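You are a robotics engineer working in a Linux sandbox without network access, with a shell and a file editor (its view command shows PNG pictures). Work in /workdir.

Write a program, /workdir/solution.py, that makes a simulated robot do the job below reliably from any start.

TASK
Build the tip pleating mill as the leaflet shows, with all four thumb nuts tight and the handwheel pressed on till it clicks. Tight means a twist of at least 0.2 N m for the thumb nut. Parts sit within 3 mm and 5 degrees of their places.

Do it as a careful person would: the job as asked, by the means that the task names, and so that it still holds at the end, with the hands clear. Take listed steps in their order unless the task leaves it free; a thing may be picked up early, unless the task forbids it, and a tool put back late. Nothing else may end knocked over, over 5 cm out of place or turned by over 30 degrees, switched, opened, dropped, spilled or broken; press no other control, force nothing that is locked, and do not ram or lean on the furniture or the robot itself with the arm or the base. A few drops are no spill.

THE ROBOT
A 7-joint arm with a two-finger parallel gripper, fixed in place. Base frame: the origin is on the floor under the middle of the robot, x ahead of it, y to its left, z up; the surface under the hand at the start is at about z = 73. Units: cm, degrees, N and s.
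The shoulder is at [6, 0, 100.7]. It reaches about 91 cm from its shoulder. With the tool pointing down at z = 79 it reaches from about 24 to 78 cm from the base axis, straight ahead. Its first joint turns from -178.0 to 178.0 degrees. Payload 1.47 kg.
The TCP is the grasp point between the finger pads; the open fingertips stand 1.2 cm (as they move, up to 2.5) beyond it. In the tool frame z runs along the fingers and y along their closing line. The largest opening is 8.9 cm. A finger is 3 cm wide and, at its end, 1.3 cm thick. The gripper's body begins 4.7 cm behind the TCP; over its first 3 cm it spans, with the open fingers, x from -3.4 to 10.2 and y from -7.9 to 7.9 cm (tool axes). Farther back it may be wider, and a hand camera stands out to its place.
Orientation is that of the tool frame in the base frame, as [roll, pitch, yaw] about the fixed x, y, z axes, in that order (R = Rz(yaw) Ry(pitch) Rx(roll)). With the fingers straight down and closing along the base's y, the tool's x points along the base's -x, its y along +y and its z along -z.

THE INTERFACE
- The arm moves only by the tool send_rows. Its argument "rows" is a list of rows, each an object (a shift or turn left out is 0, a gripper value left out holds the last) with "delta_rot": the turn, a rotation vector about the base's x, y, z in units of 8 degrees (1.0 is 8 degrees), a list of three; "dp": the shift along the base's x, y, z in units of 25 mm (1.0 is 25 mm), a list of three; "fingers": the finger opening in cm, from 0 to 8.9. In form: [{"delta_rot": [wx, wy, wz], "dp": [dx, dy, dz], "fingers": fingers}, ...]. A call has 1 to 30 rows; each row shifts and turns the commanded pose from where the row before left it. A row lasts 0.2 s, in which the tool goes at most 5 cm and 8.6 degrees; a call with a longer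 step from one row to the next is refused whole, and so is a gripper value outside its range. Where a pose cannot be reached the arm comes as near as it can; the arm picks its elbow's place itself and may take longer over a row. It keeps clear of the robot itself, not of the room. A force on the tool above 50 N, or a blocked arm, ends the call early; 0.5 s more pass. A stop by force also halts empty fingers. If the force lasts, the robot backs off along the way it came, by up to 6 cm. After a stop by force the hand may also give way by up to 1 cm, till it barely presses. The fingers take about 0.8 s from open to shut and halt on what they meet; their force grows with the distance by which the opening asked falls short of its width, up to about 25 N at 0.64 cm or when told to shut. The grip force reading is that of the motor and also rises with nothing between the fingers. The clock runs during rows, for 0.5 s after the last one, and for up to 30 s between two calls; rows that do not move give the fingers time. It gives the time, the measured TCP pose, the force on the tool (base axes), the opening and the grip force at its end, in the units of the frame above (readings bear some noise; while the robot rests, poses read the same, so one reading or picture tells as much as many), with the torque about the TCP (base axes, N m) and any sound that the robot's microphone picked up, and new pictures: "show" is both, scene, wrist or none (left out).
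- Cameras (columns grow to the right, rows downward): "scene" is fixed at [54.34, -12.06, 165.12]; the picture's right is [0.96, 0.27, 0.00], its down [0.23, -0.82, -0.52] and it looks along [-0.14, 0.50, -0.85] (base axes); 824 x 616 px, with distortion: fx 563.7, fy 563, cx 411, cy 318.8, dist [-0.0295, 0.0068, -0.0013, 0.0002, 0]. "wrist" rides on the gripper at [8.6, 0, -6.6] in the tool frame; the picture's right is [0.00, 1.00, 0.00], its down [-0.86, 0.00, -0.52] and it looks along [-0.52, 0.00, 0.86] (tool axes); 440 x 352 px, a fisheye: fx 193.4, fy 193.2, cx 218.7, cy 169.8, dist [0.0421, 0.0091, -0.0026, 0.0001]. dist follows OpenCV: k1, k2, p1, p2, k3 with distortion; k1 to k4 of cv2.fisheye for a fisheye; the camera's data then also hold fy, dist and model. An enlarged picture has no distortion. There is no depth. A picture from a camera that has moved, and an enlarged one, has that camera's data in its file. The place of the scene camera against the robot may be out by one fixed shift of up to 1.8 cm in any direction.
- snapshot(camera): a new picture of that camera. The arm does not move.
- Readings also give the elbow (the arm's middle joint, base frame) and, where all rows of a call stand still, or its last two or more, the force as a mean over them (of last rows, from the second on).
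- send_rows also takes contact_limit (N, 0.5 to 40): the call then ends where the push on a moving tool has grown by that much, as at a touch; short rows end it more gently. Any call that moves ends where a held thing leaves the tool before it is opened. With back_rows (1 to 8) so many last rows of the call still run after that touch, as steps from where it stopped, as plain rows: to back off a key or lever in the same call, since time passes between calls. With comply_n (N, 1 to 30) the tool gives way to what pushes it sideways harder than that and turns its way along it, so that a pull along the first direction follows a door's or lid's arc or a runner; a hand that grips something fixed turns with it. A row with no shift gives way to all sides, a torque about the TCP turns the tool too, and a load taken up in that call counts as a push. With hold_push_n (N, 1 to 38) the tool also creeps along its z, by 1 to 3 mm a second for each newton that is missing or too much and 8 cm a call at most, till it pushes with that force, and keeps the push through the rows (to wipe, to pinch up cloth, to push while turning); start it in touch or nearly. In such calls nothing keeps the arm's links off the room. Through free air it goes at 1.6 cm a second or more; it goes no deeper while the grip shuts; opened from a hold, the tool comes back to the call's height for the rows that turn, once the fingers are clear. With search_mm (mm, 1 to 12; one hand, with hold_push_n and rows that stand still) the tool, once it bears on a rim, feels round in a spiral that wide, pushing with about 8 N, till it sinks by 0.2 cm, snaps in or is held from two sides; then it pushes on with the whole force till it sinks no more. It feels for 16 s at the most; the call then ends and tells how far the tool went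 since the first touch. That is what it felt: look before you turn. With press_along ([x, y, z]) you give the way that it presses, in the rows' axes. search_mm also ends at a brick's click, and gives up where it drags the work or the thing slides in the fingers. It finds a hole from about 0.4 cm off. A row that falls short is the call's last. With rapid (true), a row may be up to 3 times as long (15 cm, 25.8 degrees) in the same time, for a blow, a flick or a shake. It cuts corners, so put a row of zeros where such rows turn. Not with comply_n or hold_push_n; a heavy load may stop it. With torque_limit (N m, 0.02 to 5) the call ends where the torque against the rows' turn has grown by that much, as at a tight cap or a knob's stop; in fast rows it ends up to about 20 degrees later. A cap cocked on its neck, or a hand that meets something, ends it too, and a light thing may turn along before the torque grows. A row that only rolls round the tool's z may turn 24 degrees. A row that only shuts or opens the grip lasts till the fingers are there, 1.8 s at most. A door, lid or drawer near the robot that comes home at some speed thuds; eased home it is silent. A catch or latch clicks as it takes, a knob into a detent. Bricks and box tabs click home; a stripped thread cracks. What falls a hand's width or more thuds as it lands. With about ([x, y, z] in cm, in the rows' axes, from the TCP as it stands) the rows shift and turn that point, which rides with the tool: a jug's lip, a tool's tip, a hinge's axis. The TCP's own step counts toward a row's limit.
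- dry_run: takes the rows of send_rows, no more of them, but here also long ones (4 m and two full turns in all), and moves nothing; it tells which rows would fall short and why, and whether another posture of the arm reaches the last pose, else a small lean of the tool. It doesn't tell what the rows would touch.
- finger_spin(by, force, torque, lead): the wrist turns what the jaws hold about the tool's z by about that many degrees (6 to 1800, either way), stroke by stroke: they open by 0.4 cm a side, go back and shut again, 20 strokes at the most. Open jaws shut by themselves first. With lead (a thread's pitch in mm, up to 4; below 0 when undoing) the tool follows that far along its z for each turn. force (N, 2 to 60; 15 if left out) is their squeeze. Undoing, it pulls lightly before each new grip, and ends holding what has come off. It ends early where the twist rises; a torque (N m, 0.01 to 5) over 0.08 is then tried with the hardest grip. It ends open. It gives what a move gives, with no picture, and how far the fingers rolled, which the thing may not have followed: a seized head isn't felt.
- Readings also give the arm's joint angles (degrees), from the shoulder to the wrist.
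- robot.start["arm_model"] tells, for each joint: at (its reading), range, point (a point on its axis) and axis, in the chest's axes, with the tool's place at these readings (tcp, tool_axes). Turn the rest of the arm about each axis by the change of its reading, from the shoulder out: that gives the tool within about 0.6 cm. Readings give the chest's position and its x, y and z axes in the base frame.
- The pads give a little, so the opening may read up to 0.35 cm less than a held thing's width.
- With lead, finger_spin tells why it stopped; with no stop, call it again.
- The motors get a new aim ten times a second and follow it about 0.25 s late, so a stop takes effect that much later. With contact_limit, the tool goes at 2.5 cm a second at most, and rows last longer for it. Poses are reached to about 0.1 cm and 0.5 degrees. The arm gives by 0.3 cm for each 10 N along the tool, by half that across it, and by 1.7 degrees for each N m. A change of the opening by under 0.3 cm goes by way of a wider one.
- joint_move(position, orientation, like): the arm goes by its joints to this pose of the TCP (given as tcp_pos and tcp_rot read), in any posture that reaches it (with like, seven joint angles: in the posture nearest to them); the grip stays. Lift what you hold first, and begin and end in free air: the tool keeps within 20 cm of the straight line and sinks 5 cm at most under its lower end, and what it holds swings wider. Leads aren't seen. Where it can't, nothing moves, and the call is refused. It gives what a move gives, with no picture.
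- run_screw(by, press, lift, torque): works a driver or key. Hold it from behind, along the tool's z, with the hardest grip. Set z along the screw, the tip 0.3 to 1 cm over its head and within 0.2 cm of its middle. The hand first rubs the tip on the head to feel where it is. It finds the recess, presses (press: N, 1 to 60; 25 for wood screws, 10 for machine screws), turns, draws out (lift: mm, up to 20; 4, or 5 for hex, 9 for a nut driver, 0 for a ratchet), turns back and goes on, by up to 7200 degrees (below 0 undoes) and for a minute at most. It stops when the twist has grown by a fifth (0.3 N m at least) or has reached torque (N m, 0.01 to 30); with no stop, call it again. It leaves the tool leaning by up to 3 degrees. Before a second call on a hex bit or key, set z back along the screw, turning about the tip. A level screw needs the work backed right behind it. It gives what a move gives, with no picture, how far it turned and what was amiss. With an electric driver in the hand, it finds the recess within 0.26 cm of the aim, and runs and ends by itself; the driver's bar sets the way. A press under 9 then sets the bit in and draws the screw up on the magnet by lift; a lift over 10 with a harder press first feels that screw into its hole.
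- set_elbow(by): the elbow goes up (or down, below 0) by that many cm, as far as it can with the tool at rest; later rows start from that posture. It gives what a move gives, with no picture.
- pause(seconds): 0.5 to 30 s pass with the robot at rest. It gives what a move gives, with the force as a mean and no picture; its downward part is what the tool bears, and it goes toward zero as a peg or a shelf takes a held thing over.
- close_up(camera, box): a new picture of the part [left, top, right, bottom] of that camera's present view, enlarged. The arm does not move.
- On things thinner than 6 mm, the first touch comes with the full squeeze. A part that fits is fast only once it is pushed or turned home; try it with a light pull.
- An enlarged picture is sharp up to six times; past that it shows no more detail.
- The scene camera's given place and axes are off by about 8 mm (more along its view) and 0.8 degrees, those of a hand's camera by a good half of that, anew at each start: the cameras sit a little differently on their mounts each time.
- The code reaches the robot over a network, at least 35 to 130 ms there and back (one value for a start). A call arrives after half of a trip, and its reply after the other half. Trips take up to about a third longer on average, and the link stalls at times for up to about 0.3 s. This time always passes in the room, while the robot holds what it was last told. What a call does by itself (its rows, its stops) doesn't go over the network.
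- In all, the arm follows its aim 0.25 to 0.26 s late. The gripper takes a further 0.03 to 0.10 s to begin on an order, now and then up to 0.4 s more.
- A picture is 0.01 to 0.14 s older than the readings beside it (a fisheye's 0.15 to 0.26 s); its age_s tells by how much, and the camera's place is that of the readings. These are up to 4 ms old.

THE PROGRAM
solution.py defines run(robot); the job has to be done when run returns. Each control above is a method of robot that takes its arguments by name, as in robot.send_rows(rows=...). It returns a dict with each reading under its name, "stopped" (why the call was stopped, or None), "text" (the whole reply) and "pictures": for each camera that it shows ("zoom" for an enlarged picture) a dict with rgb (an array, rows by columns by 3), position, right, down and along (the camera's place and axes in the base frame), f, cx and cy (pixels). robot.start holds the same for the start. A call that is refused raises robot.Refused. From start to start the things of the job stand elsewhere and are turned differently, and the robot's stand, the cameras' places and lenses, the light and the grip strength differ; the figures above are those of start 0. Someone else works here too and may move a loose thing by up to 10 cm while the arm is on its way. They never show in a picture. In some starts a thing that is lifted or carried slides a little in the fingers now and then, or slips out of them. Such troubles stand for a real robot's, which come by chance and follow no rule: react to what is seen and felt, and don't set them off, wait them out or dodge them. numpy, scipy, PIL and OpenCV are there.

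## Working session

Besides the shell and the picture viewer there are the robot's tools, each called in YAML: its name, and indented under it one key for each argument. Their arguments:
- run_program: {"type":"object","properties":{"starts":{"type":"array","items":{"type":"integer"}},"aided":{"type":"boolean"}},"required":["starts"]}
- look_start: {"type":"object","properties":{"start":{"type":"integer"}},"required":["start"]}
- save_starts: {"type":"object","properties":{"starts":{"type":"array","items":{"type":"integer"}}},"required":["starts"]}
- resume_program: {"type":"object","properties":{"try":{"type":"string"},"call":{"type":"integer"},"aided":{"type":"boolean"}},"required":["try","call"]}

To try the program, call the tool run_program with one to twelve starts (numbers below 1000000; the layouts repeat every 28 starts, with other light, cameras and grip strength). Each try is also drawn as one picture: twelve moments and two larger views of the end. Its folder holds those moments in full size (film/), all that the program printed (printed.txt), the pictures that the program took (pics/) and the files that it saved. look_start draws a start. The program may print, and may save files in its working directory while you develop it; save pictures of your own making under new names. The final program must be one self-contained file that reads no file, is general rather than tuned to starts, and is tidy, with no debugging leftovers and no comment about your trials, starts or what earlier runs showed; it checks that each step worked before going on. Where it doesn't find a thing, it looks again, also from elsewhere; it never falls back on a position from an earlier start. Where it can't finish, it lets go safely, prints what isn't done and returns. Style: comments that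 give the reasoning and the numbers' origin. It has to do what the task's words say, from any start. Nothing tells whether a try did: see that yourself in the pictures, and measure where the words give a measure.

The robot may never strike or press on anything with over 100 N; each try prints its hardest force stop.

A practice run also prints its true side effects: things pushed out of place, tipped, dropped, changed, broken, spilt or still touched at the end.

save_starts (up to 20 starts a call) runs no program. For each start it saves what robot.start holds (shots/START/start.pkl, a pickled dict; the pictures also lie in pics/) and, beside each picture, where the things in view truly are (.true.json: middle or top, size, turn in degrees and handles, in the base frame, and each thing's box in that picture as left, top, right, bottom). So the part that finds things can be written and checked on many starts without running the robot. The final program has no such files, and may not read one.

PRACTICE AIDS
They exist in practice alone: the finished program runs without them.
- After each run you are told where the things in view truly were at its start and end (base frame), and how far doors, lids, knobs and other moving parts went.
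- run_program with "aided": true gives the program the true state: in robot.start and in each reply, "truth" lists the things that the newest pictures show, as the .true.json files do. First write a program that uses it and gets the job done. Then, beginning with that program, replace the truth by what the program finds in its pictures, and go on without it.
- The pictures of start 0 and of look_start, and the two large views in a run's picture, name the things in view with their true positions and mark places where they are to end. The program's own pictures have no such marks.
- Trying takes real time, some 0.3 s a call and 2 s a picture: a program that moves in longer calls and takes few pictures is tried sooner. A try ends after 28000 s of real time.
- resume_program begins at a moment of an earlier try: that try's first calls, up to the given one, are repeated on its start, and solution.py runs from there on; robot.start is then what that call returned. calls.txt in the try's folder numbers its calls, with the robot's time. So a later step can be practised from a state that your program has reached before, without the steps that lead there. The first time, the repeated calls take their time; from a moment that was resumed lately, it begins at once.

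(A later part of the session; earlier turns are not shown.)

```bash
cd /workdir; cat src/55_bench.py src/60_planning.py
```

```text
# ----------------------------------------------------------------------------
# What is known of the bench
# ----------------------------------------------------------------------------
def find_base(view, shoulder):
    """The base's pose in one picture, or None."""
    chart = Chart((*shoulder[:2], BENCH_HEIGHT), 100, 0.5)
    search = Search(TopView(view, chart), BASE)
    radius = np.linalg.norm((chart.points - shoulder)[..., :2], axis=-1)
    spots = search.spots((radius > 28) & (radius < 85), 4)
    matches = [search.match_at(spot, BASE.rests[0], BENCH_HEIGHT)[0] for spot in spots]
    for score, T in sorted(matches, key=lambda m: -m[0]):
        if score > 0.5:
            # The outline is nearly the same both ways round; the edges of posts and fence are not.
            T, support = max((fit([view], BASE.shape, T @ flat_pose(0, 0, 0, yaw), 1.0) for yaw in (0, 180)),
                             key=lambda f: f[1])
            if support > 0.3:
                return T
    return None


class Part:
    """One part.  T is its pose (None while it isn't known), good to `doubt` cm."""

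    def __init__(self, kind):
        self.kind, self.shape = kind, kind.shape
        self.T, self.doubt = None, np.inf
        self.last_seen = None       # where to look first
        self.set_aside = 0          # how often it was put down to be gripped anew
        self.fell = False           # it may then lie any way up
        self.held = self.placed = False

    @property
    def loose(self):
        return self.T is not None and not self.held and not self.placed

    @property
    def middle(self):
        return apply(self.T, self.shape.mid)

    def lose(self):
        if self.T is not None:
            self.last_seen = self.middle
        self.T, self.doubt, self.held, self.placed = None, np.inf, False, False


class Bench:
    def __init__(self, base, shoulder):
        self.base, self.board, self.board_doubt = base, None, np.inf
        self.height = base[2, 3]
        self.parts = [Part(kind) for kind, _ in STEPS]
        self.chart = Chart(base[:3, 3], 64, 0.25)
        self.radius = np.linalg.norm((self.chart.points - shoulder)[..., :2], axis=-1)
        x, y, _ = np.moveaxis(apply(inverse(base), self.chart.points), -1, 0)
        # The kit's stretch of the bench; other kits with like parts lie 65 cm and more to either side.
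        self.zone = (np.abs(x) < 57) & (y > -25) & (self.radius < 92)
        self.behind = y > 0
        self.strip = self.zone & (np.abs(y) < 11)       # the bench is at least as deep as the base
        self.wood = np.zeros_like(self.zone)            # cells that were seen bare
        self.hidden = np.zeros_like(self.zone)          # cells that were seen covered by a known thing
        self.surface = self.room_behind = self.room_on_wood = None

    def things(self, but=None):
        """(shape, pose) of all known things that stand on the bench or the base."""
        fixed = [(BASE.shape, self.base)] + ([] if self.board is None else [(BOARD.shape, self.board)])
        return fixed + [(p.shape, p.T) for p in self.parts if p.T is not None and not p.held and p is not but]

    def level(self, point):
        """The height of the surface at a point: the base's plate, the board or the bench."""
        for plate, T in ((BASE.shape.solids[0], self.base), (BOARD.shape.solids[0], self.board)):
            if T is not None and (np.abs(apply(inverse(T), point) - plate.mid) < plate.half)[:2].all():
                return self.height + 2 * plate.half[2]
        return self.height

    def survey(self, view, fixed_camera=False):
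        """Take in a wide picture: check the known parts, look for the missing ones, note bare bench.

        The fixed camera's place is less sure and the arm may stand in its view, so it only adds.
        """
        top = TopView(view, self.chart, self.strip | self.wood)

        def doubt(point):
            return 1.0 if fixed_camera else 0.05 + (np.linalg.norm(point - view.eye) / 70) ** 2

        self.find_board(top, doubt)
        covers = {p: top.outline(p.shape, p.T) > 0 for p in self.parts if p.T is not None and not p.held}
        base = top.outline(BASE.shape, self.base) > 0
        board = np.zeros_like(base) if self.board is None else top.outline(BOARD.shape, self.board) > 0
        self.note_wood(top, base | board, fixed_camera)
        uprights = top.cover([(UPRIGHTS, self.base)])

        def search_for(part):
            # A part on the base's plate shows against it, unless it has the plate's own grey.
            on_plate = part.fell and part.kind not in (NUT, STEEL)
            covered = np.any([uprights if on_plate else base] + [c for p, c in covers.items() if p is not part], axis=0)
            return Search(top, part.kind, covered, board | base)

        for part in self.parts:
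            if part.loose and not fixed_camera and doubt(part.middle) < 0.5:
                self.check(part, search_for(part), covers.pop(part), doubt(part.middle))
                if part.T is not None:
                    covers[part] = top.outline(part.shape, part.T) > 0
        # Parts of a telling colour go first, so that they can't be taken for others.
        for kind in (WHEEL, GUIDE, TRAY, BLUE, STEEL, BRASS, WHITE, BROWN, NUT):
            missing = [p for p in self.parts if p.kind is kind and p.T is None]
            if missing:
                for part, T in zip(missing, self.find(missing, search_for(max(missing, key=lambda p: p.fell)))):
                    part.T = T
                    part.doubt = doubt(part.middle)
                    covers[part] = top.outline(part.shape, part.T) > 0
        self.note_room(top, np.any([base, board, *covers.values()], axis=0))

    def find_board(self, top, doubt):
        if self.board is None:
            search = Search(top, BOARD, top.outline(BASE.shape, self.base) > 0)
            search.like = np.max([search.like] + [top.like(k.tint) * search.open for k in (STEEL, BRASS, WHEEL)], axis=0)
            matches = [search.match_at(spot, BOARD.rests[0], self.height)[0] for spot in search.spots(self.zone, 4)]
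            starts = [T for score, T in sorted(matches, key=lambda m: -m[0]) if score > 0.6]
        else:
            starts = [self.board] if doubt(self.board[:3, 3]) < self.board_doubt else []
        for T in starts:
            if top.view.inside(top.view.project(apply(T, BOARD.shape.corners))).mean() > 0.7:
                T, support = fit([top.view], BOARD.shape, T, 0.7, screens=[(BASE.shape, self.base)])
                if support > 0.35:
                    self.board, self.board_doubt = T, doubt(T[:3, 3])
                    return

    def check(self, part, search, cover, doubt):
        """Is the part still where it was?  Sharpen its pose if this picture tells more."""
        if not cover.any() or search.open[cover].mean() < 0.7:
            return
        play = min(part.doubt, 1.0)
        poses = [moved(part.T, [swing(EZ, part.middle)], [np.radians(a * play)]) for a in (0, -8, 8)]
        score, T = max(search.match(poses, 0.3 + 1.5 * play + doubt), key=lambda m: m[0])
        if score < 0.25:
            part.lose()
            return
        shifted_by = np.linalg.norm(T[:3, 3] - part.T[:3, 3])
        if doubt < part.doubt or shifted_by > 0.3 + doubt:
            T, support = fit([search.top.view], part.shape, T, 0.4, screens=self.things(part))
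            if support > 0.25:
                part.T, part.doubt = T, doubt

    def find(self, missing, search):
        """The poses of the sightings of some like parts, the best first."""
        kind, sightings, found = search.kind, [], []
        for spot in search.spots(self.zone & self.surface, len(missing) + 3):
            for rest in kind.rests[:None if any(p.fell for p in missing) else 1]:
                matches = search.match_at(spot, rest, self.height)
                level = self.level(apply(matches[0][1], kind.shape.mid))
                for score, T in matches if level == self.height else search.match_at(spot, rest, level):
                    if score > 0.35:
                        T, support = fit([search.top.view], kind.shape, T, 0.4, screens=self.things())
                        if score + 2 * support > 1.42 and self.chart.read(self.surface, apply(T, kind.shape.mid)):
                            sightings.append((score + 2 * support, T))
        for _, T in sorted(sightings, key=lambda s: -s[0]):
            if all(kind.shape.distance(apply(inverse(U) @ T, kind.shape.mid)) > 0.7 for U in found):
                found.append(T)
        return found

    def note_wood(self, top, fixtures, fixed_camera):
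        """The bench's surface is where wood was seen, with the gaps closed that the kit leaves in it."""
        near = fixed_camera | (np.linalg.norm(self.chart.points - top.view.eye, axis=-1) < 65)
        self.wood |= cv2.erode(((top.wood > 0.5) & near).astype(np.uint8), self.chart.disc(0.5)) > 0
        self.hidden |= fixtures & top.seen
        self.surface = self.signed_distance(self.signed_distance(self.wood | self.hidden) > 6) > 5

    def note_room(self, top, known):
        """Whatever behind the base was never seen bare may be the leaflet or a carton: the hand keeps off it."""
        self.hidden |= known & top.seen
        unknown = cv2.morphologyEx((~self.wood & ~self.hidden).astype(np.uint8), cv2.MORPH_OPEN, self.chart.disc(2.5))
        self.room_on_wood = self.signed_distance(unknown > 0)
        self.room_behind = self.signed_distance((unknown > 0) & self.behind)

    def signed_distance(self, mask):
        out, inside = (cv2.distanceTransform(m.astype(np.uint8), cv2.DIST_L2, 3) for m in (~mask, mask))
        return (out - inside) * self.chart.cell

    def relief(self, but=None):
        """A chart of how high the known things stand above the bench."""
        heights = np.zeros(self.zone.shape, np.float32)
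        solids = [apply(T, corners) for shape, T in self.things(but) for corners in shape.hulls]
        for corners in sorted(solids, key=lambda c: c[:, 2].max()):
            cells = np.rint(self.chart.index(corners)).astype(np.int32)
            cv2.fillConvexPoly(heights, cv2.convexHull(cells), float(corners[:, 2].max() - self.height))
        return heights

    def skyline(self, margin):
        """The relief widened by a margin, and the unknown things: cartons of 15 cm, a leaning leaflet of 27 cm."""
        unknown = np.where(self.room_behind < 1, np.clip(15 - 2 * self.room_behind, 15, 27), 0)
        return np.maximum(cv2.dilate(self.relief(), self.chart.disc(margin)), unknown)

    def free_spots(self, part, most=3):
        """Bare places near a part where the hand can stand upright over it."""
        room = np.minimum(self.signed_distance(self.relief(part) > 0), self.room_on_wood) - part.shape.size
        cost = (np.linalg.norm(self.chart.points - part.middle, axis=-1) / 10 + np.maximum(7 - room, 0)
                + np.maximum(np.abs(self.radius - 54) - 8, 0) / 2 + np.maximum(12 - self.room_behind, 0) / 2)
        cost[(room < 1.5) | ~self.zone | ~self.wood | (self.radius > 68)] = np.inf
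        spots = []
        while len(spots) < most and np.isfinite(cost.min()):
            i, j = np.unravel_index(cost.argmin(), cost.shape)
            spots.append(self.chart.point((j, i)))
            cost[np.linalg.norm(self.chart.points - spots[-1], axis=-1) < 8] = np.inf
        return spots


# ----------------------------------------------------------------------------
# Choosing grasps and ways
# ----------------------------------------------------------------------------
RELEASE_PLAY = 0.8          # how much wider than a part the fingers open to let go


@functools.lru_cache(None)
def grasps(kind, fine):
    """The grasps of a kind of part: the tool's poses in the part's axes, the widths and the costs.

    The hand may lean about the closing line and hold the part off the pads' middle; that lets
    a leaning hand pinch a low part with the corners of its pads.  The fine set also has
    shallower holds, and holds away from the part's middle.
    """
    out = []
    for pinch in kind.pinches:
        offsets = itertools.product(*[np.linspace(-r, r, 1 + 2 * int(np.ceil(r / 1.5))) for r in pinch.room * fine])
        depths = pinch.depths + (pinch.depths[-1] - 0.3,) * fine
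        for offset, side, lean in itertools.product(offsets, SIDES, np.arange(0, 360, 7.5 if fine else 15)):
            y = side * np.eye(3)[pinch.axis]
            z = turn(y, lean) @ np.eye(3)[pinch.axis - 1]
            x = np.cross(y, z)
            for aside, depth in itertools.product((0, -0.45, 0.45, -0.9, 0.9), depths):
                tcp = pinch.middle + offset - aside * x + (depth - tip_length(pinch.width)) * z
                out.append((pose(tcp, np.column_stack([x, y, z])), pinch.width,
                            pinch.cost + np.abs(offset).sum() + abs(aside) + 1.5 * (depths[0] - depth)))
    return [np.array(column) for column in zip(*out)]


class Plan:
    """Grip a part with the tool at `pick`, from that opening; let go of it when it has the pose `goal`."""

    def __init__(self, pick, width, opening, goal, cost, final):
        self.pick, self.width, self.opening = pick, width, min(opening, WIDEST)
        self.goal, self.cost, self.final = goal, cost, final


class Planner:
    """Plans for one part among the things as they are known now.  A fine planner is for
    awkward places: it tries more grasps, with the fingers opened less."""
    MOST_LEAN = 62          # beyond this the hand's body meets the bench, and the reach grows no more
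    MOST_SPIN = 160         # the last joint ends at 175 degrees

    def __init__(self, arm, bench, part, fine):
        self.arm, self.bench, self.part, self.kind, self.fine = arm, bench, part, part.kind, fine
        self.play = 0.7 if fine else 1.3
        self.cloud = np.vstack([apply(T, shape.skin(0.3)) for shape, T in bench.things(part)])
        self.cloud = self.cloud[self.cloud[:, 2] > bench.height + 0.1].astype(np.float32)
        self.floor = np.maximum(cv2.erode(bench.relief(part), np.ones((3, 3))), 0.2)
        self.stances = np.array([pose(R=pointing_down(azimuth) @ turn(EY, lean)) for azimuth in range(0, 360, 30)
                                 for lean in np.linspace(-60, 60, 17 if fine else 9)])

    def comfort(self, tools, width, fair_lean=25):
        """What each tool pose costs for its lean, its reach and its nearness to unknown things;
        infinite where it can't be taken, or has a corner of the hand in the bench or a thing."""
        arm, bench = self.arm, self.bench
        lean = np.degrees(np.arccos(np.clip(-tools[:, 2, 2], -1, 1)))
        slack, spin = arm.slack(tools), np.abs(arm.spin(tools))
        inward = -(tools[:, :3, 2] * unit((tools[:, :3, 3] - arm.shoulder) * [1, 1, 0])).sum(1)
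        cost = (lean / fair_lean) ** 2 + 0.6 * np.maximum(2.5 - slack, 0) + np.maximum(spin - 130, 0) / 20 + 4 * np.maximum(inward, 0)
        ok = (lean < self.MOST_LEAN) & (slack > 0.3) & (spin < self.MOST_SPIN) & (np.abs(tools[:, 2, 1]) < 0.72)
        corners = hand_shape(width, self.play).corners @ tools[ok, :3, :3].transpose(0, 2, 1) + tools[ok, None, :3, 3]
        above = corners[..., 2] - bench.height
        room = bench.chart.read(bench.room_behind, corners) + np.maximum(above - 15, 0)
        sunk = (above < bench.chart.read(self.floor, corners)).any(1)
        cost[ok] += np.where(sunk, np.inf, 2 * np.maximum(1.5 - room.min(1), 0))
        return np.where(ok, cost, np.inf)

    def crowding(self, tool, width, play, own):
        """What a tool pose costs for the least gap between the things (the part itself at pose `own`)
        and the forearm or the hand, with the hand's way in along its z."""
        cloud = np.vstack([self.cloud, apply(own, self.part.shape.skin(0.3))])
        wrist = self.arm.wrist(tool)
        tall, along = cloud[cloud[:, 2] > wrist[2] - 9] - wrist, unit(self.arm.shoulder - wrist)
        if (np.linalg.norm(tall - np.outer(np.maximum(tall @ along, 0), along), axis=1) < 7).any():
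            return np.inf
        q = apply(inverse(tool), cloud)
        q = q[(np.abs(q - [3, 0, -13]) < [9.5, 9.7, 16.5]).all(1)]
        gap = 0.8
        for box in hand_shape(width, play).all:
            d = q - box.mid
            gap = np.max([np.abs(d[:, 0]) - box.half[0], np.abs(d[:, 1]) - box.half[1], d[:, 2] - box.half[2]], axis=0).min(initial=gap)
            if gap < 0.12:
                return np.inf
        return 4 * (0.8 - gap) ** 2 / 0.8

    def picks(self, most=3000):
        """Ways to grip the part where it lies, about in the order of their cost: (cost, tool pose, width)."""
        G, widths, costs = grasps(self.kind, self.fine)
        tools = (self.part.T @ self.kind.alike[:, None] @ G).reshape(-1, 4, 4)
        widths, costs = np.tile(widths, len(self.kind.alike)), np.tile(costs, len(self.kind.alike))
        # Turns that leave the part as it was give the same tool pose more than once.
        keep = np.unique(np.round(np.column_stack([tools[:, :3].reshape(-1, 12), widths]), 3) + 0.0, axis=0, return_index=True)[1]
        tools, widths, costs = tools[keep], widths[keep], costs[keep]
        for width in set(widths):
            costs[widths == width] += self.comfort(tools[widths == width], width)
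        costs += angle_apart(tools, self.arm.tool) / 200
        return [(costs[i], tools[i], widths[i]) for i in np.argsort(costs)[:most] if np.isfinite(costs[i])]

    def best_place(self, pick, width, goals, costs, limit, final):
        """The cheapest of some poses to bring the part to, if gripped at `pick`: (cost, pose)."""
        tools = goals @ inverse(self.part.T) @ pick
        # A part goes in best with the tool upright; a nut only so, as it is spun about the tool's z.
        fair_lean = 50 if not final else 1 if self.kind is NUT else 12
        costs = costs + self.comfort(tools, width, fair_lean) + angle_apart(tools, pick) / 300
        best = (limit, None)
        for i in np.argsort(costs)[:8]:
            if costs[i] < best[0]:
                cost = costs[i] + self.crowding(tools[i], width, RELEASE_PLAY, goals[i])
                if cost < best[0]:
                    best = (cost, goals[i])
        return best

    def best_plan(self, picks, places, least, final, limit):
        """The cheapest plan under a limit.  places(pick, width) gives poses and their costs, which are `least` or more."""
        best = None
        for cost, pick, width in picks:
            if cost + least >= limit:
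                break
            cost += self.crowding(pick, width, self.play, self.part.T)
            if cost + least < limit:
                place_cost, goal = self.best_place(pick, width, *places(pick, width), limit - cost, final)
                if goal is not None:
                    best = Plan(pick, width, width + self.play, goal, cost + place_cost, final)
                    limit = best.cost - 0.05
        return best

    def asides(self, pick, width, spots, goal, worth):
        """Poses in which a grasp can set the part down at some spots, and their costs.  It may be let go
        on an edge, to tip into the rest that is wanted, or up to 1.2 cm high where the fingers would
        meet the bench first.  `worth` has a cost for each rest."""
        kind, shape = self.kind, self.part.shape
        poses = self.stances @ inverse(pick) @ self.part.T
        rest, tilt = kind.nearest_rest(poses)
        keep = tilt < kind.sway[rest] + 3
        poses, costs = poses[keep], (worth[rest] + tilt / 20)[keep]
        costs += angle_apart(poses[:, None], goal @ kind.alike).min(1) / 120
        poses[:, :2, 3] = -poses[:, :2, :3] @ shape.mid
        poses[:, 2, 3] = -(poses[:, 2, :3] @ shape.corners.T).min(1)
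        heights = (poses @ inverse(self.part.T) @ pick)[:, 2]
        fall = np.maximum(0.25 - heights[:, 3] - (heights[:, :3] @ hand_shape(width, self.play).corners.T).min(1), 0)
        poses[:, 2, 3] += fall
        costs += np.where(fall < 1.2, 2 * (fall > 0) + 5 * fall, np.inf)
        return (np.concatenate([pose(spot) @ poses for spot in spots]),
                np.concatenate([costs + 0.5 * k for k in range(len(spots))]))

    def plan(self, goal):
        """Straight to the goal if one grasp suits both ends; else to a free place, to be gripped anew."""
        part, picks, goals = self.part, self.picks(), goal @ self.kind.alike
        direct = self.best_plan(picks, lambda *_: (goals, 0.0), 0.0, True, 30)
        spots, rest = self.bench.free_spots(part), self.kind.nearest_rest(part.T)[0]
        if not spots or direct and (direct.cost < 6 or part.set_aside and rest == 0):
            return direct
        # The nearer its rest to the one in the mill, the better; round parts may roll.  Moving it
        # without turning it over pays only once.
        worth = 12.0 * np.arange(len(self.kind.rests)) + (10 if self.kind in (STEEL, BRASS, WHEEL) else 4)
        worth[rest] += 15 * (part.set_aside + (rest > 0))
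        return self.best_plan(picks, lambda *grasp: self.asides(*grasp, spots, goal, worth), worth.min(), False,
                              direct.cost if direct else 100) or direct


def plan_for(arm, bench, part, goal):
    """The best plan for a part, or None.  The fine search is slow, so it is left for hard cases."""
    plan = Planner(arm, bench, part, fine=False).plan(goal)
    if plan is None or plan.cost > 30:
        fine = Planner(arm, bench, part, fine=True).plan(goal)
        if plan is None or fine and fine.cost < plan.cost - 5:
            return fine
    return plan


def way_over(arm, bench, goal, load=None):
    """Poses from here to the goal, raised so that the hand and its load (points in the tool's axes)
    pass 2 cm over everything.  It stays low where it can, so that nothing has far to fall."""
    poses = arm.line(arm.aim, goal)
    points = np.vstack([hand_shape(round(arm.opening, 1)).skin(2.0), *([] if load is None else [load])])
    relief = bench.height + bench.skyline(2.5) + 2.0
    lifts = np.array([max(0, (bench.chart.read(relief, p) - p[:, 2]).max()) for p in (apply(T, points) for T in poses)])
    if not lifts.any():
        return [arm.drawn_in(T, 0.3) for T in poses]
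    # Rise a row early, come down a row late, and leave no dip between two obstacles.
    z = np.array([T[2, 3] for T in poses]) + maximum_filter1d(lifts, 3)
    z = np.minimum(np.maximum.accumulate(z), np.maximum.accumulate(z[::-1])[::-1])
    rows = np.arange(len(z))
    z = (z - 3.0 * np.abs(rows[:, None] - rows)).max(1)
    raised = [arm.drawn_in(shifted(T, (height - T[2, 3]) * EZ), 0.3) for T, height in zip(poses, z)]
    return arm.straight(arm.aim, raised[0]) + raised + raised[-1:] + arm.straight(raised[-1], goal)
```

```bash
cd /workdir; cat src/65_looking.py
```

```text
# ----------------------------------------------------------------------------
# Looking round
# ----------------------------------------------------------------------------
class Unfinished(Exception):
    """The job can't go on."""


def six_moves(T):
    return [slide(T[:3, i]) for i in range(3)] + [swing(T[:3, i], T[:3, 3]) for i in range(3)]


def free_height_moves(T):
    return flat_moves(T) + [slide(EZ)]


def viewpoint(arm, target, distance, spin, lean=(0, 0)):
    """A tool pose from which the hand camera sees a point, 16 degrees off the tool's z and so clear of the fingers."""
    R = arm.fold([bearing(target - arm.shoulder), 0, 0, *lean, spin])[:3, :3]
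    eye = target - distance * R @ turn(EY, -16) @ EZ
    return arm.drawn_in(pose(eye - R @ CAMERA[:3, 3], R))


def calibrate(views, base):
    """Fit the base's pose and the hand camera's mounting error to views from several sides.

    The error turns with the hand and the base doesn't, which tells them apart.
    Returns both, and the least support among the views.
    """
    mount, at = np.eye(4), np.zeros(10)
    # Expected errors: any for the base, 0.3 cm for the bench's height, 0.5 cm and 0.6 degrees for the mount.
    stiffness = 1 / np.array([3, 3, 0.1, 0.3] + [0.5] * 3 + [0.01] * 3) ** 2
    for spread in (1.0, 0.6, 0.3, 0.15, 0.08, 0.04, 0.04):
        for view in views:
            view.set_mount(mount)
        edges = [e for e in (Edges(v, BASE.shape, base, 3 * spread) for v in views) if e.count >= 8]
        if len(edges) < 3:
            return base, mount, 0.0
        moves = free_height_moves(base)
        rates = [np.hstack([e.rates(moves), -e.rates(six_moves(e.view.T))]) for e in edges]
        x = settle_edges(edges, rates, spread, spread / 2, stiffness, at)
        base, mount, at = moved(base, moves, x[:4]), mount @ moved(np.eye(4), six_moves(np.eye(4)), x[4:]), at + x
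    return base, mount, min(e.support() for e in edges)


def lookalikes(kind, T, any_rest=False):
    """The poses that T may have been mistaken for from afar: the other way round, off by a rib or
    a rim, or on another side."""
    shape, poses = kind.shape, [T]
    core = shape.mid * [kind is not STEEL, 1, 1]        # the steel roller's body lies off its middle
    level, yaw = apply(T, shape.corners)[:, 2].min(), bearing(T[:3, np.abs(T[2, :3]).argmin()])
    for rest, quarter in itertools.product(kind.rests[:None if any_rest else 1], range(4)):
        U = pose((*apply(T, core)[:2], level + apply(rest, core)[2]), turn(EZ, yaw + 90 * quarter) @ rest[:3, :3]) @ pose(-core)
        overlaps = shape.distance(apply(inverse(T) @ U, shape.corners)).mean() < 1.2
        if overlaps and all(angle_apart(U, V @ kind.alike).min() > 20 for V in poses):
            poses.append(U)
    offsets = {STEEL: (0, -0.5, 0.5, -1, 1), BRASS: (0, -0.5, 0.5, -1, 1), WHEEL: (0, -0.5, 0.5)}.get(kind, (0,))
    return [U @ pose(x * EX) for U in poses for x in offsets if not x or abs(U[2, 0]) < 0.5]


class Lookout:
    """Finds the base, calibrates the hand camera on it, and keeps the picture of the bench up to date."""

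    def __init__(self, arm):
        self.arm, self.robot = arm, arm.robot
        self.bench = None
        self.scene_mount = None

    def go(self, T, **options):
        """Take the empty hand to a pose over everything.  False if it didn't get there."""
        arm = self.arm
        poses = way_over(arm, self.bench, T) if self.bench else [arm.drawn_in(P) for P in arm.line(arm.aim, T)]
        stopped = arm.follow(poses, rest=2, **options)
        arm.raise_elbow()
        return not stopped and arm.is_at(T, 1.0)

    def begin(self):
        for base in self.sightings_of_base():
            if base is not None and self.measure_base(base):
                self.seek(self.bench.parts, 4)
                return
        raise Unfinished("the mill's base is not to be made out")

    def sightings_of_base(self):
        """Rough poses of the base: from the fixed camera, then from a sweep with the hand camera."""
        arm = self.arm
        start = bearing(arm.tool[:3, 3] - arm.shoulder)
        yield find_base(View(self.robot.start["pictures"]["scene"]), arm.shoulder)
        for offset in (0, -35, 35, -70, 70, -105):
            target = (arm.shoulder + 52 * heading(start + offset)) * [1, 1, 0] + BENCH_HEIGHT * EZ
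            self.go(viewpoint(arm, target, 45, 90), fingers=WIDEST)
            yield find_base(arm.look(), arm.shoulder)

    def measure_base(self, base):
        """Look at the base from several sides, and take in the bench round it.  False if it isn't there."""
        arm, wide, close = self.arm, [], []
        first = 1 if arm.spin(arm.tool) > 0 else -1
        # Spins of 110 degrees either way show the mount's error across the tool, leans its error along it.
        for spin, lean in ((110 * first, (25, 0)), (0, (0, -28)), (-110 * first, (-25, 0)), (-20 * first, (0, 10)),
                           (60 * first, (0, 0)), (140 * first, (0, 0))):
            self.go(viewpoint(arm, apply(base, 4 * EZ), 33, spin, lean), fingers=WIDEST)
            wide.append(arm.look())
            seen = None if close else find_base(wide[-1], arm.shoulder)
            base = base if seen is None else seen
            close.append(arm.look_at(apply(base, BASE.shape.corners), 15) or wide[-1])
            if len(close) >= 4:
                fitted, mount, support = max((calibrate(close, base @ flat_pose(0, 0, 0, yaw)) for yaw in (0, 180)),
                                             key=lambda c: c[2])
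                if support > 0.35:
                    break
        else:
            return False
        # The chamfers make the base look 0.1 cm lower than it is, so the task's figure stands if it is near.
        if abs(fitted[2, 3] - BENCH_HEIGHT) < 0.35:
            fitted[2, 3] = BENCH_HEIGHT
        arm.mount, self.bench = mount, Bench(fitted, arm.shoulder)
        self.survey_scene()
        for view in wide:
            view.set_mount(mount)
            self.bench.survey(view)
        return True

    def survey_scene(self):
        """Take in the fixed camera's picture, moved so that the base is where the hand camera found it."""
        first = self.scene_mount is None
        view = View((self.robot.start if first else self.robot.snapshot(camera="scene"))["pictures"]["scene"])
        if first:
            seen = find_base(view, self.arm.shoulder)
            agrees = seen is not None and np.abs(seen - self.bench.base).max() < 8 and angle_apart(seen, self.bench.base) < 8
            self.scene_mount = inverse(view.T) @ self.bench.base @ inverse(seen) @ view.T if agrees else np.eye(4)
        view.set_mount(self.scene_mount)
        self.bench.survey(view, fixed_camera=True)

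    def look_down_on(self, target, distance=24, spin=None):
        """Bring the hand camera over a point; the hand leans out to far ones."""
        arm = self.arm
        spin = np.clip(arm.spin(arm.tool), -120, 120) if spin is None else spin
        lean = np.clip(2 * (np.hypot(*(target - arm.shoulder)[:2]) - 62), 0, 35)
        self.go(viewpoint(arm, target, distance, spin, (0, -lean)), fingers=WIDEST)

    def seek(self, parts, most=99, enough=all):
        """Look from one place after another till the parts are found."""
        arm, bench = self.arm, self.bench
        places = [(p.last_seen, 26, None) for p in parts if p.T is None and p.last_seen is not None]
        places += [(P, 24, 0 if abs(arm.spin(arm.tool)) > 50 else 100) for P, _, _ in places]
        places += [(apply(bench.base, (x, y, 0)), 38, spin) for spin in (-70, 70)
                   for x, y in ((-28, 4), (28, 4), (0, 10), (-14, -8), (14, -8), (-45, 12), (45, 12))]
        for k, (target, distance, spin) in enumerate(places[:most]):
            if enough(p.T is not None for p in parts):
                return
            self.look_down_on(target, distance, spin)
            bench.survey(arm.look())
            if k % 3 == 0 and not enough(p.T is not None for p in parts):
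                self.survey_scene()

    def examine(self, part):
        """Look round from where the hand is, then closely at the part.  False if it isn't there."""
        arm, bench, expected = self.arm, self.bench, part.middle
        bench.survey(arm.look())
        if part.T is None or np.linalg.norm(part.middle - expected) > 3:
            return False
        poses = lookalikes(part.kind, part.T, part.fell)
        view = arm.look_at(np.vstack([apply(T, part.shape.corners) for T in poses]), 8)
        if view is None:
            return False
        moves = flat_moves if bench.level(part.middle) == bench.height else free_height_moves
        T, support = best_fit([view], part.shape, poses, 0.3, moves, bench.things(part))
        if support < 0.25:
            part.lose()
            part.fell = True
            return False
        part.T, part.doubt = T, 0.03
        return True

    def confirm(self, part):
        """Look whether a part that was just let go has stayed at its pose; if not, note where it is."""
        arm, bench, goal, views = self.arm, self.bench, part.T, []
        poses = lookalikes(part.kind, goal)
        for _ in range(2):
            if views:
                self.look_down_on(part.middle, 20, -np.sign(arm.spin(arm.tool)) * 60)
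            views.append(arm.look_at(np.vstack([apply(T, part.shape.corners) for T in poses]), 8))
            T, support = best_fit(views, part.shape, poses, 0.2, free_height_moves, bench.things(part))
            if support > 0.35 and part.shape.apart(T, goal) < 0.3:
                return True
        if support > 0.35:
            part.T = T
        else:
            part.lose()
            part.fell = True
        return False
```

```bash
cd /workdir; cat src/70_job.py; cat dev/hooks.py
```

```text
# ----------------------------------------------------------------------------
# The job
# ----------------------------------------------------------------------------
class Slipped(Exception):
    """The part has left the fingers."""


class Job:
    TOUCH = 5.0             # N; the force reading's noise is 0.5 N
    TWIST = 0.3             # N m; the task asks for 0.2 at least
    SEATED = 0.3            # cm; a part that has missed its seat stays 0.5 cm short or more
    THREAD = 0.55           # cm; a loose nut rests this far above its block

    def __init__(self, robot):
        self.robot, self.arm = robot, Arm(robot)
        self.lookout = Lookout(self.arm)
        self.bench = None
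        self.part = self.width = None       # the held part and its width between the pads
        self.in_hand = self.outline = None  # its pose in the tool's axes, and how it looked when it was gripped
        self.steps_done = 0

    def run(self):
        self.lookout.begin()
        self.bench = self.lookout.bench
        for kind, at in STEPS:
            self.install(kind, self.bench.base @ pose(at))
            self.steps_done += 1

    def install(self, kind, goal):
        """Bring one part of a kind to its place, whatever comes between."""
        for _ in range(12):
            part = self.choose(kind, goal)
            plan = self.approach(part, goal)
            try:
                if plan is None or not self.take(part, plan):
                    continue
                if not plan.final:
                    self.put_down(plan.goal)
                    part.set_aside += 1
                elif not self.put_in(plan.goal):
                    self.put_down(part.T)
                elif self.finish(part, plan.goal):
                    return
            except Slipped:
                self.after_slip()
        raise Unfinished(f"a {kind.name} would not go into its place")

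    def choose(self, kind, goal):
        """Of the parts of a kind that are left, the one that was already handled, else the nearest."""
        left = [p for p in self.bench.parts if p.kind is kind and not p.placed]
        if any(p.T is None for p in left):
            self.lookout.seek(left, 3)
            self.lookout.seek(left, enough=any)
        left = [p for p in left if p.T is not None]
        if not left:
            raise Unfinished(f"a {kind.name} is not to be found")
        return min(left, key=lambda p: (not (p.fell or p.set_aside), np.linalg.norm(p.middle - goal[:3, 3])))

    # ---- taking a part up

    def approach(self, part, goal):
        """Hover 7 cm short of a grasp that was planned on a fresh, close look.  None if the part has gone."""
        arm = self.arm
        plan = plan_for(arm, self.bench, part, goal)
        for _ in range(3):
            if plan is None:
                # Seen from nearer by, there may be a way after all.
                self.lookout.look_down_on(part.middle)
            else:
                hover = arm.drawn_in(plan.pick @ pose(-7 * EZ), 0.3)
                if not self.lookout.go(hover, fingers=plan.opening):
                    return None
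            if not self.lookout.examine(part):
                return None
            old, plan = plan, plan_for(arm, self.bench, part, goal)
            if old and plan and old.opening == plan.opening and angle_apart(old.pick, plan.pick) < 20 \
                    and np.linalg.norm(old.pick[:3, 3] - plan.pick[:3, 3]) < 2.5:
                return plan
        return None

    def take(self, part, plan):
        """Grip the part and lift it by 2 cm.  False, with the hand drawn back, if that didn't work."""
        arm = self.arm
        hover = arm.drawn_in(plan.pick @ pose(-6.5 * EZ), 0.3)
        way_in = [arm.drawn_in(T, 0.2) for T in arm.straight(hover, plan.pick, 0.5)]
        arm.follow(arm.straight(arm.aim, hover) + way_in, rest=1, contact_limit=self.TOUCH)
        # The pads give, so the opening reads up to 0.35 cm short.
        if arm.is_at(plan.pick) and -0.4 < arm.grip(0) - plan.width < 0.3:
            middle = apply(inverse(arm.tool), plan.pick[:3, 3])
            # The fingers centre the part and square it up; along their pads it stays where it was.
            self.in_hand = pose(middle * [1, 0, 1]) @ inverse(plan.pick) @ part.T
            self.part, self.width, part.held = part, plan.width, True
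            self.note_hold()
            # The heaviest part weighs 4 N; what takes 15 N to lift is caught on something.
            if not self.move_held(arm.straight(arm.aim, arm.drawn_in(shifted(arm.aim, 2 * EZ), 0.2), 0.5), contact_limit=15):
                return True
            self.part, part.held = None, False
        arm.grip(plan.opening)
        arm.move(hover)
        part.doubt = 1.0
        return False

    # ---- carrying it

    def look_in_hand(self, model, gain):
        """Picture the held part and fit a model to it: the view and the pose, or None if it can't be made out.
        More freedom always fits a little better, so a pose far from the expected one has to gain support."""
        arm = self.arm
        view = arm.look_at(apply(arm.tool @ self.in_hand, self.part.shape.corners), 15)
        if view is None:
            return None
        tool, expected = view.tool, view.tool @ self.in_hand
        slides, pivot = [slide(tool[:3, i]) for i in range(3)], swing(tool[:3, 1], apply(tool, (0, 0, 1.5)))
        near = fit([view], model, expected, 0.15, lambda _: slides)
        down = unit(-EZ + tool[2, 1] * tool[:3, 1])      # the way that its weight draws it between the pads
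        starts = [shifted(moved(expected, [pivot], [np.radians(a)]), d * down)
                  for d in (0, 0.4, 0.8, 1.2) for a in (0, -7, 7, -15, 15)]
        starts += [shifted(expected, x * tool[:3, 0]) for x in (-0.6, 0.6)]
        far = max((fit([view], model, T, 0.25, lambda _: slides + [pivot]) for T in starts), key=lambda f: f[1])
        T, support = far if far[1] > near[1] + gain else near
        return (view, T) if support > 0.3 else None

    def note_hold(self):
        """Keep the outline of the freshly gripped part.  One picture tells a thing's distance only
        to 0.3 cm, so a smaller difference from the planned grip is the fit's, not the part's."""
        shape = self.outline = self.part.shape
        seen = self.look_in_hand(shape, 0.1)
        if seen:
            view, T = seen
            if shape.apart(T, view.tool @ self.in_hand) > 0.45:
                self.in_hand = inverse(view.tool) @ T
            self.outline = Outline(view, shape, T, view.tool @ self.in_hand)

    def check_hold(self):
        """Look whether the part has slid in the fingers, and go on from where it is now."""
        seen = self.look_in_hand(self.outline, 0.04)
        if seen:
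            view, T = seen
            was, now = (apply(U, self.part.shape.corners) for U in (view.tool @ self.in_hand, T))
            if np.linalg.norm(np.cross(now - was, unit(was - view.eye)), axis=1).max() > 0.12:
                self.in_hand = inverse(view.tool) @ T

    def move_held(self, poses, **options):
        stopped = self.arm.follow(poses, **options)
        self.feel_grip()
        return stopped

    def feel_grip(self):
        if self.arm.opening < self.width - 0.45:
            raise Slipped

    def tool_for(self, T):
        """The tool's pose that gives the held part the pose T."""
        return T @ inverse(self.in_hand)

    def bring(self, T, step=3.5, **options):
        """Take the held part straight to a pose.  Returns why the arm stopped on the way, or None."""
        return self.move_held(self.arm.straight(self.arm.aim, self.tool_for(T), step), **options)

    def carry(self, T):
        """Take the held part to a pose over everything, and see how it lies in the fingers there."""
        arm, load = self.arm, apply(self.in_hand, self.part.shape.skin(1.0))
        self.move_held(way_over(arm, self.bench, arm.drawn_in(self.tool_for(T), 0.3), load), rest=2)
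        self.check_hold()

    def let_go(self):
        """Open a little, and note where the part was left."""
        arm, part = self.arm, self.part
        part.T, part.doubt, part.held, self.part = arm.tool @ self.in_hand, 0.3, False, None
        arm.grip(min(self.width + RELEASE_PLAY, WIDEST))

    def draw_back(self):
        arm = self.arm
        arm.follow([arm.drawn_in(T, 0.2) for T in arm.straight(arm.aim, arm.aim @ pose(-7 * EZ), 1.5)], rest=2)

    def after_slip(self):
        part, self.part = self.part, None
        part.T = self.arm.tool @ self.in_hand
        part.lose()
        part.last_seen[2], part.fell, part.set_aside = self.bench.height, True, 0

    def put_down(self, T):
        """Set the held part on the bench at a pose, to be taken up anew."""
        part = self.part
        self.carry(shifted(T, 2.5 * EZ))
        self.bring(shifted(T, 1.5 * EZ))
        self.bring(shifted(T, -0.5 * EZ), 0.25, contact_limit=self.TOUCH)
        self.let_go()
        part.T, part.doubt = part.kind.settled(part.T, self.bench.level(part.middle)), 1.0
        self.draw_back()

    # ---- putting it in

    def put_in(self, goal):
        """Fit the held part at its goal.  False, with the part lifted out again, if it won't go."""
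        kind, mill = self.part.kind, self.bench.base
        over_studs = self.bench.height + STUD_TOP + 0.8 - apply(goal, kind.shape.corners)[:, 2].min()
        # The handwheel comes down 0.8 cm off the shaft's end, wherever the roller's play has left that.
        outward = mill[:3, 0] * (SHAFT_END + 1.0 - apply(inverse(mill), goal[:3, 3])[0]) * (kind is WHEEL)
        entry = shifted(goal, over_studs * EZ + outward)
        self.carry(shifted(entry, 1.2 * EZ))
        for _ in range(3):
            self.bring(entry, 0.3, rest=1)      # slowly, as that ends more exactly
            if kind is WHEEL:
                seated = self.press_on(goal, outward)
            else:
                seated = self.push(shifted(goal, self.THREAD * EZ * (kind is NUT)))
            if seated:
                return True
            self.move_held(self.arm.straight(self.arm.aim, shifted(self.arm.aim, (entry - self.arm.aim @ self.in_hand)[2, 3] * EZ), 1.0),
                           rest=2, contact_limit=20)
            self.check_hold()
        return False

    def short_of(self, T, way):
        return (self.tool_for(T)[:3, 3] - self.arm.tool[:3, 3]) @ way

    def push(self, T):
        """Lower the part till it bears at the pose T.  False if it stays higher.

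        The holes have 0.05 cm of play, about what the arm and the camera are good for.  Where the part
        rubs on a stud, the hand yields to the sideways force; where it stands on a rim, it feels for the hole.
        """
        arm, short, felt = self.arm, np.inf, False
        for force in (6, 8, 11, 14, 17, 20):
            before = short
            self.bring(shifted(T, -0.25 * EZ), 0.3, contact_limit=force)
            short = self.short_of(T, -EZ)
            if short < 0.15:
                break
            if short < before - 0.1:
                arm.wait()
                T = shifted(T, 0.015 * arm.force * [1, 1, 0])
            elif short < self.SEATED or felt:
                break
            else:
                arm.feel_for_hole(-EZ, 8)
                self.feel_grip()
                T, felt = shifted(T, (arm.tool - self.tool_for(T))[:3, 3] * [1, 1, 0]), True
        return short < self.SEATED

    def press_on(self, goal, outward):
        """Lower the handwheel beside the shaft and press it on till it clicks."""
        arm, way = self.arm, -unit(outward)
        if self.bring(shifted(goal, outward), 0.5, rest=2, contact_limit=self.TOUCH):
            return False
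        clicked = False
        for force in (6, 12, 18, 25):
            self.bring(shifted(goal, way * (0.3 + force / 20)), 0.2, contact_limit=force)
            clicked = arm.heard("snap") or arm.heard("click")
            if not clicked and self.short_of(goal, way) > 0.9:
                arm.feel_for_hole(way, 8)
                self.feel_grip()
                clicked = arm.heard("snap") or arm.heard("click")
                off = (arm.tool - self.tool_for(goal))[:3, 3]
                goal = shifted(goal, off - (off @ way) * way)
            if clicked or self.short_of(goal, way) > 0.9:
                break
        # The press has pushed the roller to the end of its play; it is brought back to the middle.
        self.bring(goal if clicked else shifted(goal, outward), 0.1 if clicked else 0.4, rest=1, contact_limit=self.TOUCH if clicked else 15)
        return clicked

    def finish(self, part, goal):
        """Leave the part in its place, a nut run down tight, and look at it.  False if it has to be done again."""
        self.let_go()
        fast = part.kind is not NUT or self.tighten(goal)
        self.draw_back()
        part.T = goal
        part.placed = self.lookout.confirm(part) and fast
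        return part.placed

    def tighten(self, goal):
        """Run the nut down till the twist rises.  Before each spell the open hand is set upright over the stud."""
        arm = self.arm
        lowest = goal[2, 3] + 0.3 + tip_length(self.width)      # the fingertips keep 0.3 cm off the block
        height = lowest + self.THREAD
        for _ in range(7):
            arm.move(pose((*goal[:2, 3], max(height, lowest)), pointing_down(bearing(arm.tool[:3, 0]))), 0.2, rest=1)
            arm.spin_fingers(by=720, force=15, torque=self.TWIST, lead=1.0)       # the thread's pitch is 1 mm
            height = arm.tool[2, 3]
            if "torque asked" in (arm.reply["stopped"] or ""):
                return True
            if arm.reply["stopped"]:
                arm.grip(self.width + RELEASE_PLAY)
        return False

    def withdraw(self):
        """Set down what is still held, and take the hand well clear of everything."""
        arm = self.arm
        if self.part:
            with contextlib.suppress(Slipped):
                self.put_down(self.part.T)
        q = arm.unfold(arm.aim)
        arm.move(arm.drawn_in(shifted(arm.aim, max(0, BENCH_HEIGHT + 30 - arm.aim[2, 3]) * EZ)), contact_limit=15)
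        arm.follow(arm.line(arm.aim, arm.fold([q[0], 36, 8, 0, 0, np.clip(q[5], -90, 90)])))


def run(robot):
    job = Job(robot)
    try:
        job.run()
    except (Unfinished, robot.Refused) as reason:
        print(f"Not done: {reason}. Still to fit:", ", ".join(kind.name for kind, _ in STEPS[job.steps_done:]))
    job.withdraw()

# ================= development hooks (not part of the final program) =================
import time as _time, traceback as _tb, pickle as _pk, re as _re
np.set_printoptions(precision=2, suppress=True, linewidth=200)
_S = dict(n=0, truth=None, job=None, fits=[])
_LOG = open('log.txt', 'w')
def _say(*a):
    j = _S['job']
    print('[%d %.0fs]' % (_S['n'], j.arm.reply['time'] if j else 0), *a, file=_LOG, flush=True)
def _loud(*a):
    _say('!!', *a); _S.setdefault('loud', []).append(' '.join(str(x) for x in ('[%d]' % _S['n'],) + a))
class _Spy:
    def __init__(s, r): s._r, s.start = r, r.start; s.Refused = r.Refused
    def __getattr__(s, k):
        f = getattr(s._r, k)
        def g(**kw):
            _S['n'] += 1
            r = f(**kw)
            if r.get('truth'): _S['truth'] = r['truth']
            t = r.get('text', '')
            odd = [l[:110] for l in t.split('\n') if l and not _re.match('chest|elbow|joint|tcp_|time|contact_f|ft_t|opening|finger_f|mean f', l)]
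            if odd and k not in ('snapshot', 'close_up'):
                _say('   ', k, odd, 'F', r.get('contact_force'), 'o', r.get('opening'))
            return r
        return g
def _mill(T):
    j = _S['job']; b = j.lookout.bench
    return apply(inverse(b.base), T[:3, 3]) if b else T[:3, 3]
def _wrap(cls, name, after=None, before=None):
    f = getattr(cls, name) if isinstance(cls, type) else globals()[name]
    def g(*a, **k):
        pre = before(*a, **k) if before else None
        r = f(*a, **k)
        if after: after(r, pre, *a, **k)
        return r
    if isinstance(cls, type): setattr(cls, name, g)
    else: globals()[name] = g
_NAMES = {'brown bearing block': 'brown block', 'white bearing block': 'white block', 'blue bearing block': 'blue block'}
def _true(kind, T):
    t = _S['truth']
    if not t: return ''
    t = t if isinstance(t, list) else t.get('things', t)
    if isinstance(t, dict): t = [x for v in t.values() for x in (v if isinstance(v, list) else v.get('things', []))]
    c = [x for x in t if _NAMES.get(x['name'], x['name']) == kind.name]
    if not c: return 'true:unseen'
    m = apply(T, kind.shape.mid); x = min(c, key=lambda x: np.linalg.norm(x['centre'] - m))
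    return 'true-est %s tilt %s' % (x['centre'] - m, x['tilt'])
_wrap(None, 'fit', lambda r, p, *a, **k: _S['fits'].append(r))
_wrap(None, 'calibrate', lambda r, p, *a: _say('calib base', r[0][:3, 3], '%.2f' % bearing(r[0][:, 0]), 'mount', r[1][:3, 3], turn_vector(r[1][:3, :3]), 'sup %.2f' % r[2]))
def _sv(r, pre, b, view, fixed_camera=False):
    ch = []
    for p, T in zip(b.parts, pre[0]):
        if T is None and p.T is not None: ch.append('+%s%s' % (p.kind.name[:5], _mill(p.T).round(0)[:2]))
        elif T is not None and p.T is None: ch.append('-%s%s' % (p.kind.name[:5], _mill(T).round(0)[:2]))
        elif T is not None and np.linalg.norm(apply(T, p.shape.mid) - p.middle) > 1.5: ch.append('%s%s>%s' % (p.kind.name[:5], _mill(T).round(0)[:2], _mill(p.T).round(0)[:2]))
    miss = [p.kind.name for p in b.parts if p.T is None]
    if len(ch) > 8: ch = [len(ch)]
    if ch or miss: (_say if len(ch) == 1 and not isinstance(ch[0], str) and not miss else _loud)('survey', 'scene' if fixed_camera else 'wrist', *ch, 'missing', miss if miss else '-', '%.1fs' % (_time.process_time() - pre[1]))
_wrap(Bench, 'survey', _sv, lambda b, *a, **k: ([p.T for p in b.parts], _time.process_time()))
def _dump(what, goal=None, part=None, **more):
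    j = _S['job']; b = j.lookout.bench; _S[what] = _S.get(what, 0) + 1
    if what == 'noplan' and _S[what] > 6: return
    d = dict(base=b.base, board=b.board, wood=np.packbits(b.wood), hidden=np.packbits(b.hidden), parts=[(p.T, p.placed, p.fell, p.set_aside, p.held) for p in b.parts], mount=j.arm.mount,
             reply={k: v for k, v in j.arm.reply.items() if k not in ('pictures', 'truth')}, goal=goal, part=b.parts.index(part) if part else None, truth=_S['truth'], **more)
    _pk.dump(d, open('%s%03d.pkl' % (what, _S['n']), 'wb'))
def _pl(r, t, P, goal):
    if r is None: return _dump('noplan', goal, P.part) or _loud('NO PLAN', P.fine, P.kind.name, _mill(P.part.T), '%.1fs' % (_time.process_time() - t))
    _say('plan', P.kind.name, 'FINE' * P.fine, _mill(P.part.T).round(1), 'direct' if r.final else 'aside%s' % _mill(r.goal).round(0), 'w%.1f lean %.0f spin %.0f slack %.1f cost %.1f (%.1fs)' % (r.width, angle_between(r.pick[:3, 2], -EZ), P.arm.spin(r.pick), P.arm.slack(r.pick), r.cost, _time.process_time() - t))
_wrap(Planner, 'plan', _pl, lambda *a: _time.process_time())
_wrap(Lookout, 'examine', lambda r, T, L, p: (_say if r else _loud)('examine', p.kind.name, r, *(('sup %.2f' % _S['bf'][-1][1], 'rest %d tilt %.0f' % p.kind.nearest_rest(p.T), 'moved', p.middle - apply(T, p.shape.mid), _true(p.kind, p.T)) if r else ())), lambda L, p: p.T)
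_wrap(Lookout, 'go', lambda r, _, L, T, **k: r or _loud('GO FAILED', _mill(L.arm.tool), _mill(T), L.arm.reply['joint angles']))
_wrap(Job, 'take', lambda r, _, J, p, pl: (_say if r else _loud)('take', p.kind.name, r, 'o', J.arm.opening, 'J7 %.0f/%.0f' % (J.arm.reply['joint angles'][6], -J.arm.spin(J.arm.tool)), 'off', apply(inverse(J.arm.tool), pl.pick[:3, 3])))
def _sih(r, pre, J, *a):
    m = J.part.shape.mid; f = _S['fits']; far = max(f[1:], key=lambda f: f[1]) if len(f) > 1 else (None, 0); exp = J.in_hand
    if r: r = inverse(r[0].tool) @ r[1]
    _S['sih'] = 'sup %.2f/%.2f' % (f[0][1] if f else 0, far[1]) + ('' if r is None else ' d %s rot %.1f' % (apply(r, m) - apply(exp, m), turn_vector(r[:3, :3] @ exp[:3, :3].T)[1]))
    if r is None: _loud('HOLD UNSEEN', J.part.kind.name, _S['sih'])
_wrap(Job, 'look_in_hand', _sih, lambda *a: _S['fits'].clear())
def _ch(name):
    def f(r, pre, J):
        slid = J.in_hand is not pre
        (_loud if slid else _say)(name, J.part.kind.name, 'SLID' if slid else '', _S['sih'], _true(J.part.kind, J.arm.tool @ J.in_hand))
    return f
_wrap(Job, 'check_hold', _ch('hold'), lambda J: J.in_hand)
_wrap(Job, 'note_hold', _ch('grip'), lambda J: J.in_hand)
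_wrap(Job, 'push', lambda r, _, J, T: (_say if r else _loud)('push', J.part.kind.name, r, 'short %.2f' % J.short_of(T, -EZ), 'F', J.arm.force))
_wrap(Job, 'press_on', lambda r, _, J, *a: (_say if r else _loud)('press', r, _mill(J.arm.tool @ J.in_hand)))
_wrap(Job, 'tighten', lambda r, _, J, g: r or _loud('NOT TIGHT'))
_wrap(Arm, 'feel_for_hole', lambda r, _, A, *a: _loud('felt', _S['job'].part.kind.name, [l[-22:] for l in A.reply['text'].split('\n') if 'since' in l], (A.reply['stopped'] or '')[:40]))
_wrap(Job, 'after_slip', None, lambda J: _loud('SLIP', J.part.kind.name, _mill(J.arm.tool), 'o', J.arm.opening))
#, lambda r, g, L, p: (_say if r and len(_S['fits']) == 1 else _loud)('confirm', p.kind.name, r, len(_S['fits']), 'sup %.2f' % _S['fits'][-1][1], L.bench.base[:3, :3].T @ (_S['fits'][-1][0][:3, 3] - g[:3, 3]), _true(p.kind, g)), lambda L, p: (_S['fits'].clear(), p.T)[1])
_S['bf'] = []
_wrap(None, 'best_fit', lambda r, p, *a, **k: _S['bf'].append(r))
_wrap(Lookout, 'confirm', lambda r, g, L, p: (_say if r and len(_S['bf']) == 1 else _loud)('confirm', p.kind.name, r, len(_S['bf']), 'sup %.2f' % _S['bf'][-1][1], L.bench.base[:3, :3].T @ (_S['bf'][-1][0][:3, 3] - g[:3, 3]), _true(p.kind, g)), lambda L, p: (_S['bf'].clear(), p.T)[1])
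_wrap(Arm, 'raise_elbow', lambda r, pre, A: A.reply is pre or _say('elbow', pre['elbow'], '>', A.reply['elbow'], A.reply['joint angles'], A.reply['time'] - pre['time']), lambda A: A.reply)
_DROP = @DROP@
if _DROP:
    _carry = Job.carry
    def carry(self, T):
        rng = _S.setdefault('rng', np.random.default_rng(int(abs(self.bench.base[0, 3] * 1e4))))
        arm = self.arm
        if not self.part.fell and rng.random() < _DROP:
            poses = way_over(arm, self.bench, arm.drawn_in(self.tool_for(T), 0.3), apply(self.in_hand, self.part.shape.skin(1.0)))
            n = int(rng.integers(2, len(poses) + 1))
            arm.follow(poses[:n]); arm.grip(min(self.width + 1.0, 8.9)); arm.wait(1.0); arm.grip(0)
            raise Slipped
        return _carry(self, T)
    Job.carry = carry
    Job.tighten = lambda self, goal: True
    _conf = Lookout.confirm
    Lookout.confirm = lambda self, part: part.kind is NUT or _conf(self, part)
    def _as(r, pre, J):
        k, m = pre; t = _S['truth']
        J.robot.snapshot(camera='scene'); t = _S['truth']
        c = [x for x in (t if isinstance(t, list) else [x for v in t.values() for x in v]) if _NAMES.get(x['name'], x['name']) == k.name]
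        _say('  TRUE', [(_mill(pose(x['centre'])).round(1).tolist(), x['tilt']) for x in c])
    _wrap(Job, 'after_slip', _as, lambda J: (J.part.kind, J.arm.tool))
_wrap(Job, '__init__', lambda r, _, J, robot: _S.update(job=J))
_run = run
def run(robot):
    t = _time.time()
    try: _run(_Spy(robot))
    except Exception:
        _loud(_tb.format_exc()[-700:])
    print('\n'.join(l[:120] if 'line' not in l else l for l in _S.get('loud', [])[-8:]))
    print('steps', _S['job'].steps_done, 'calls', _S['n'], 'real %.0f cpu %.0f' % (_time.time() - t, _time.process_time()))
```

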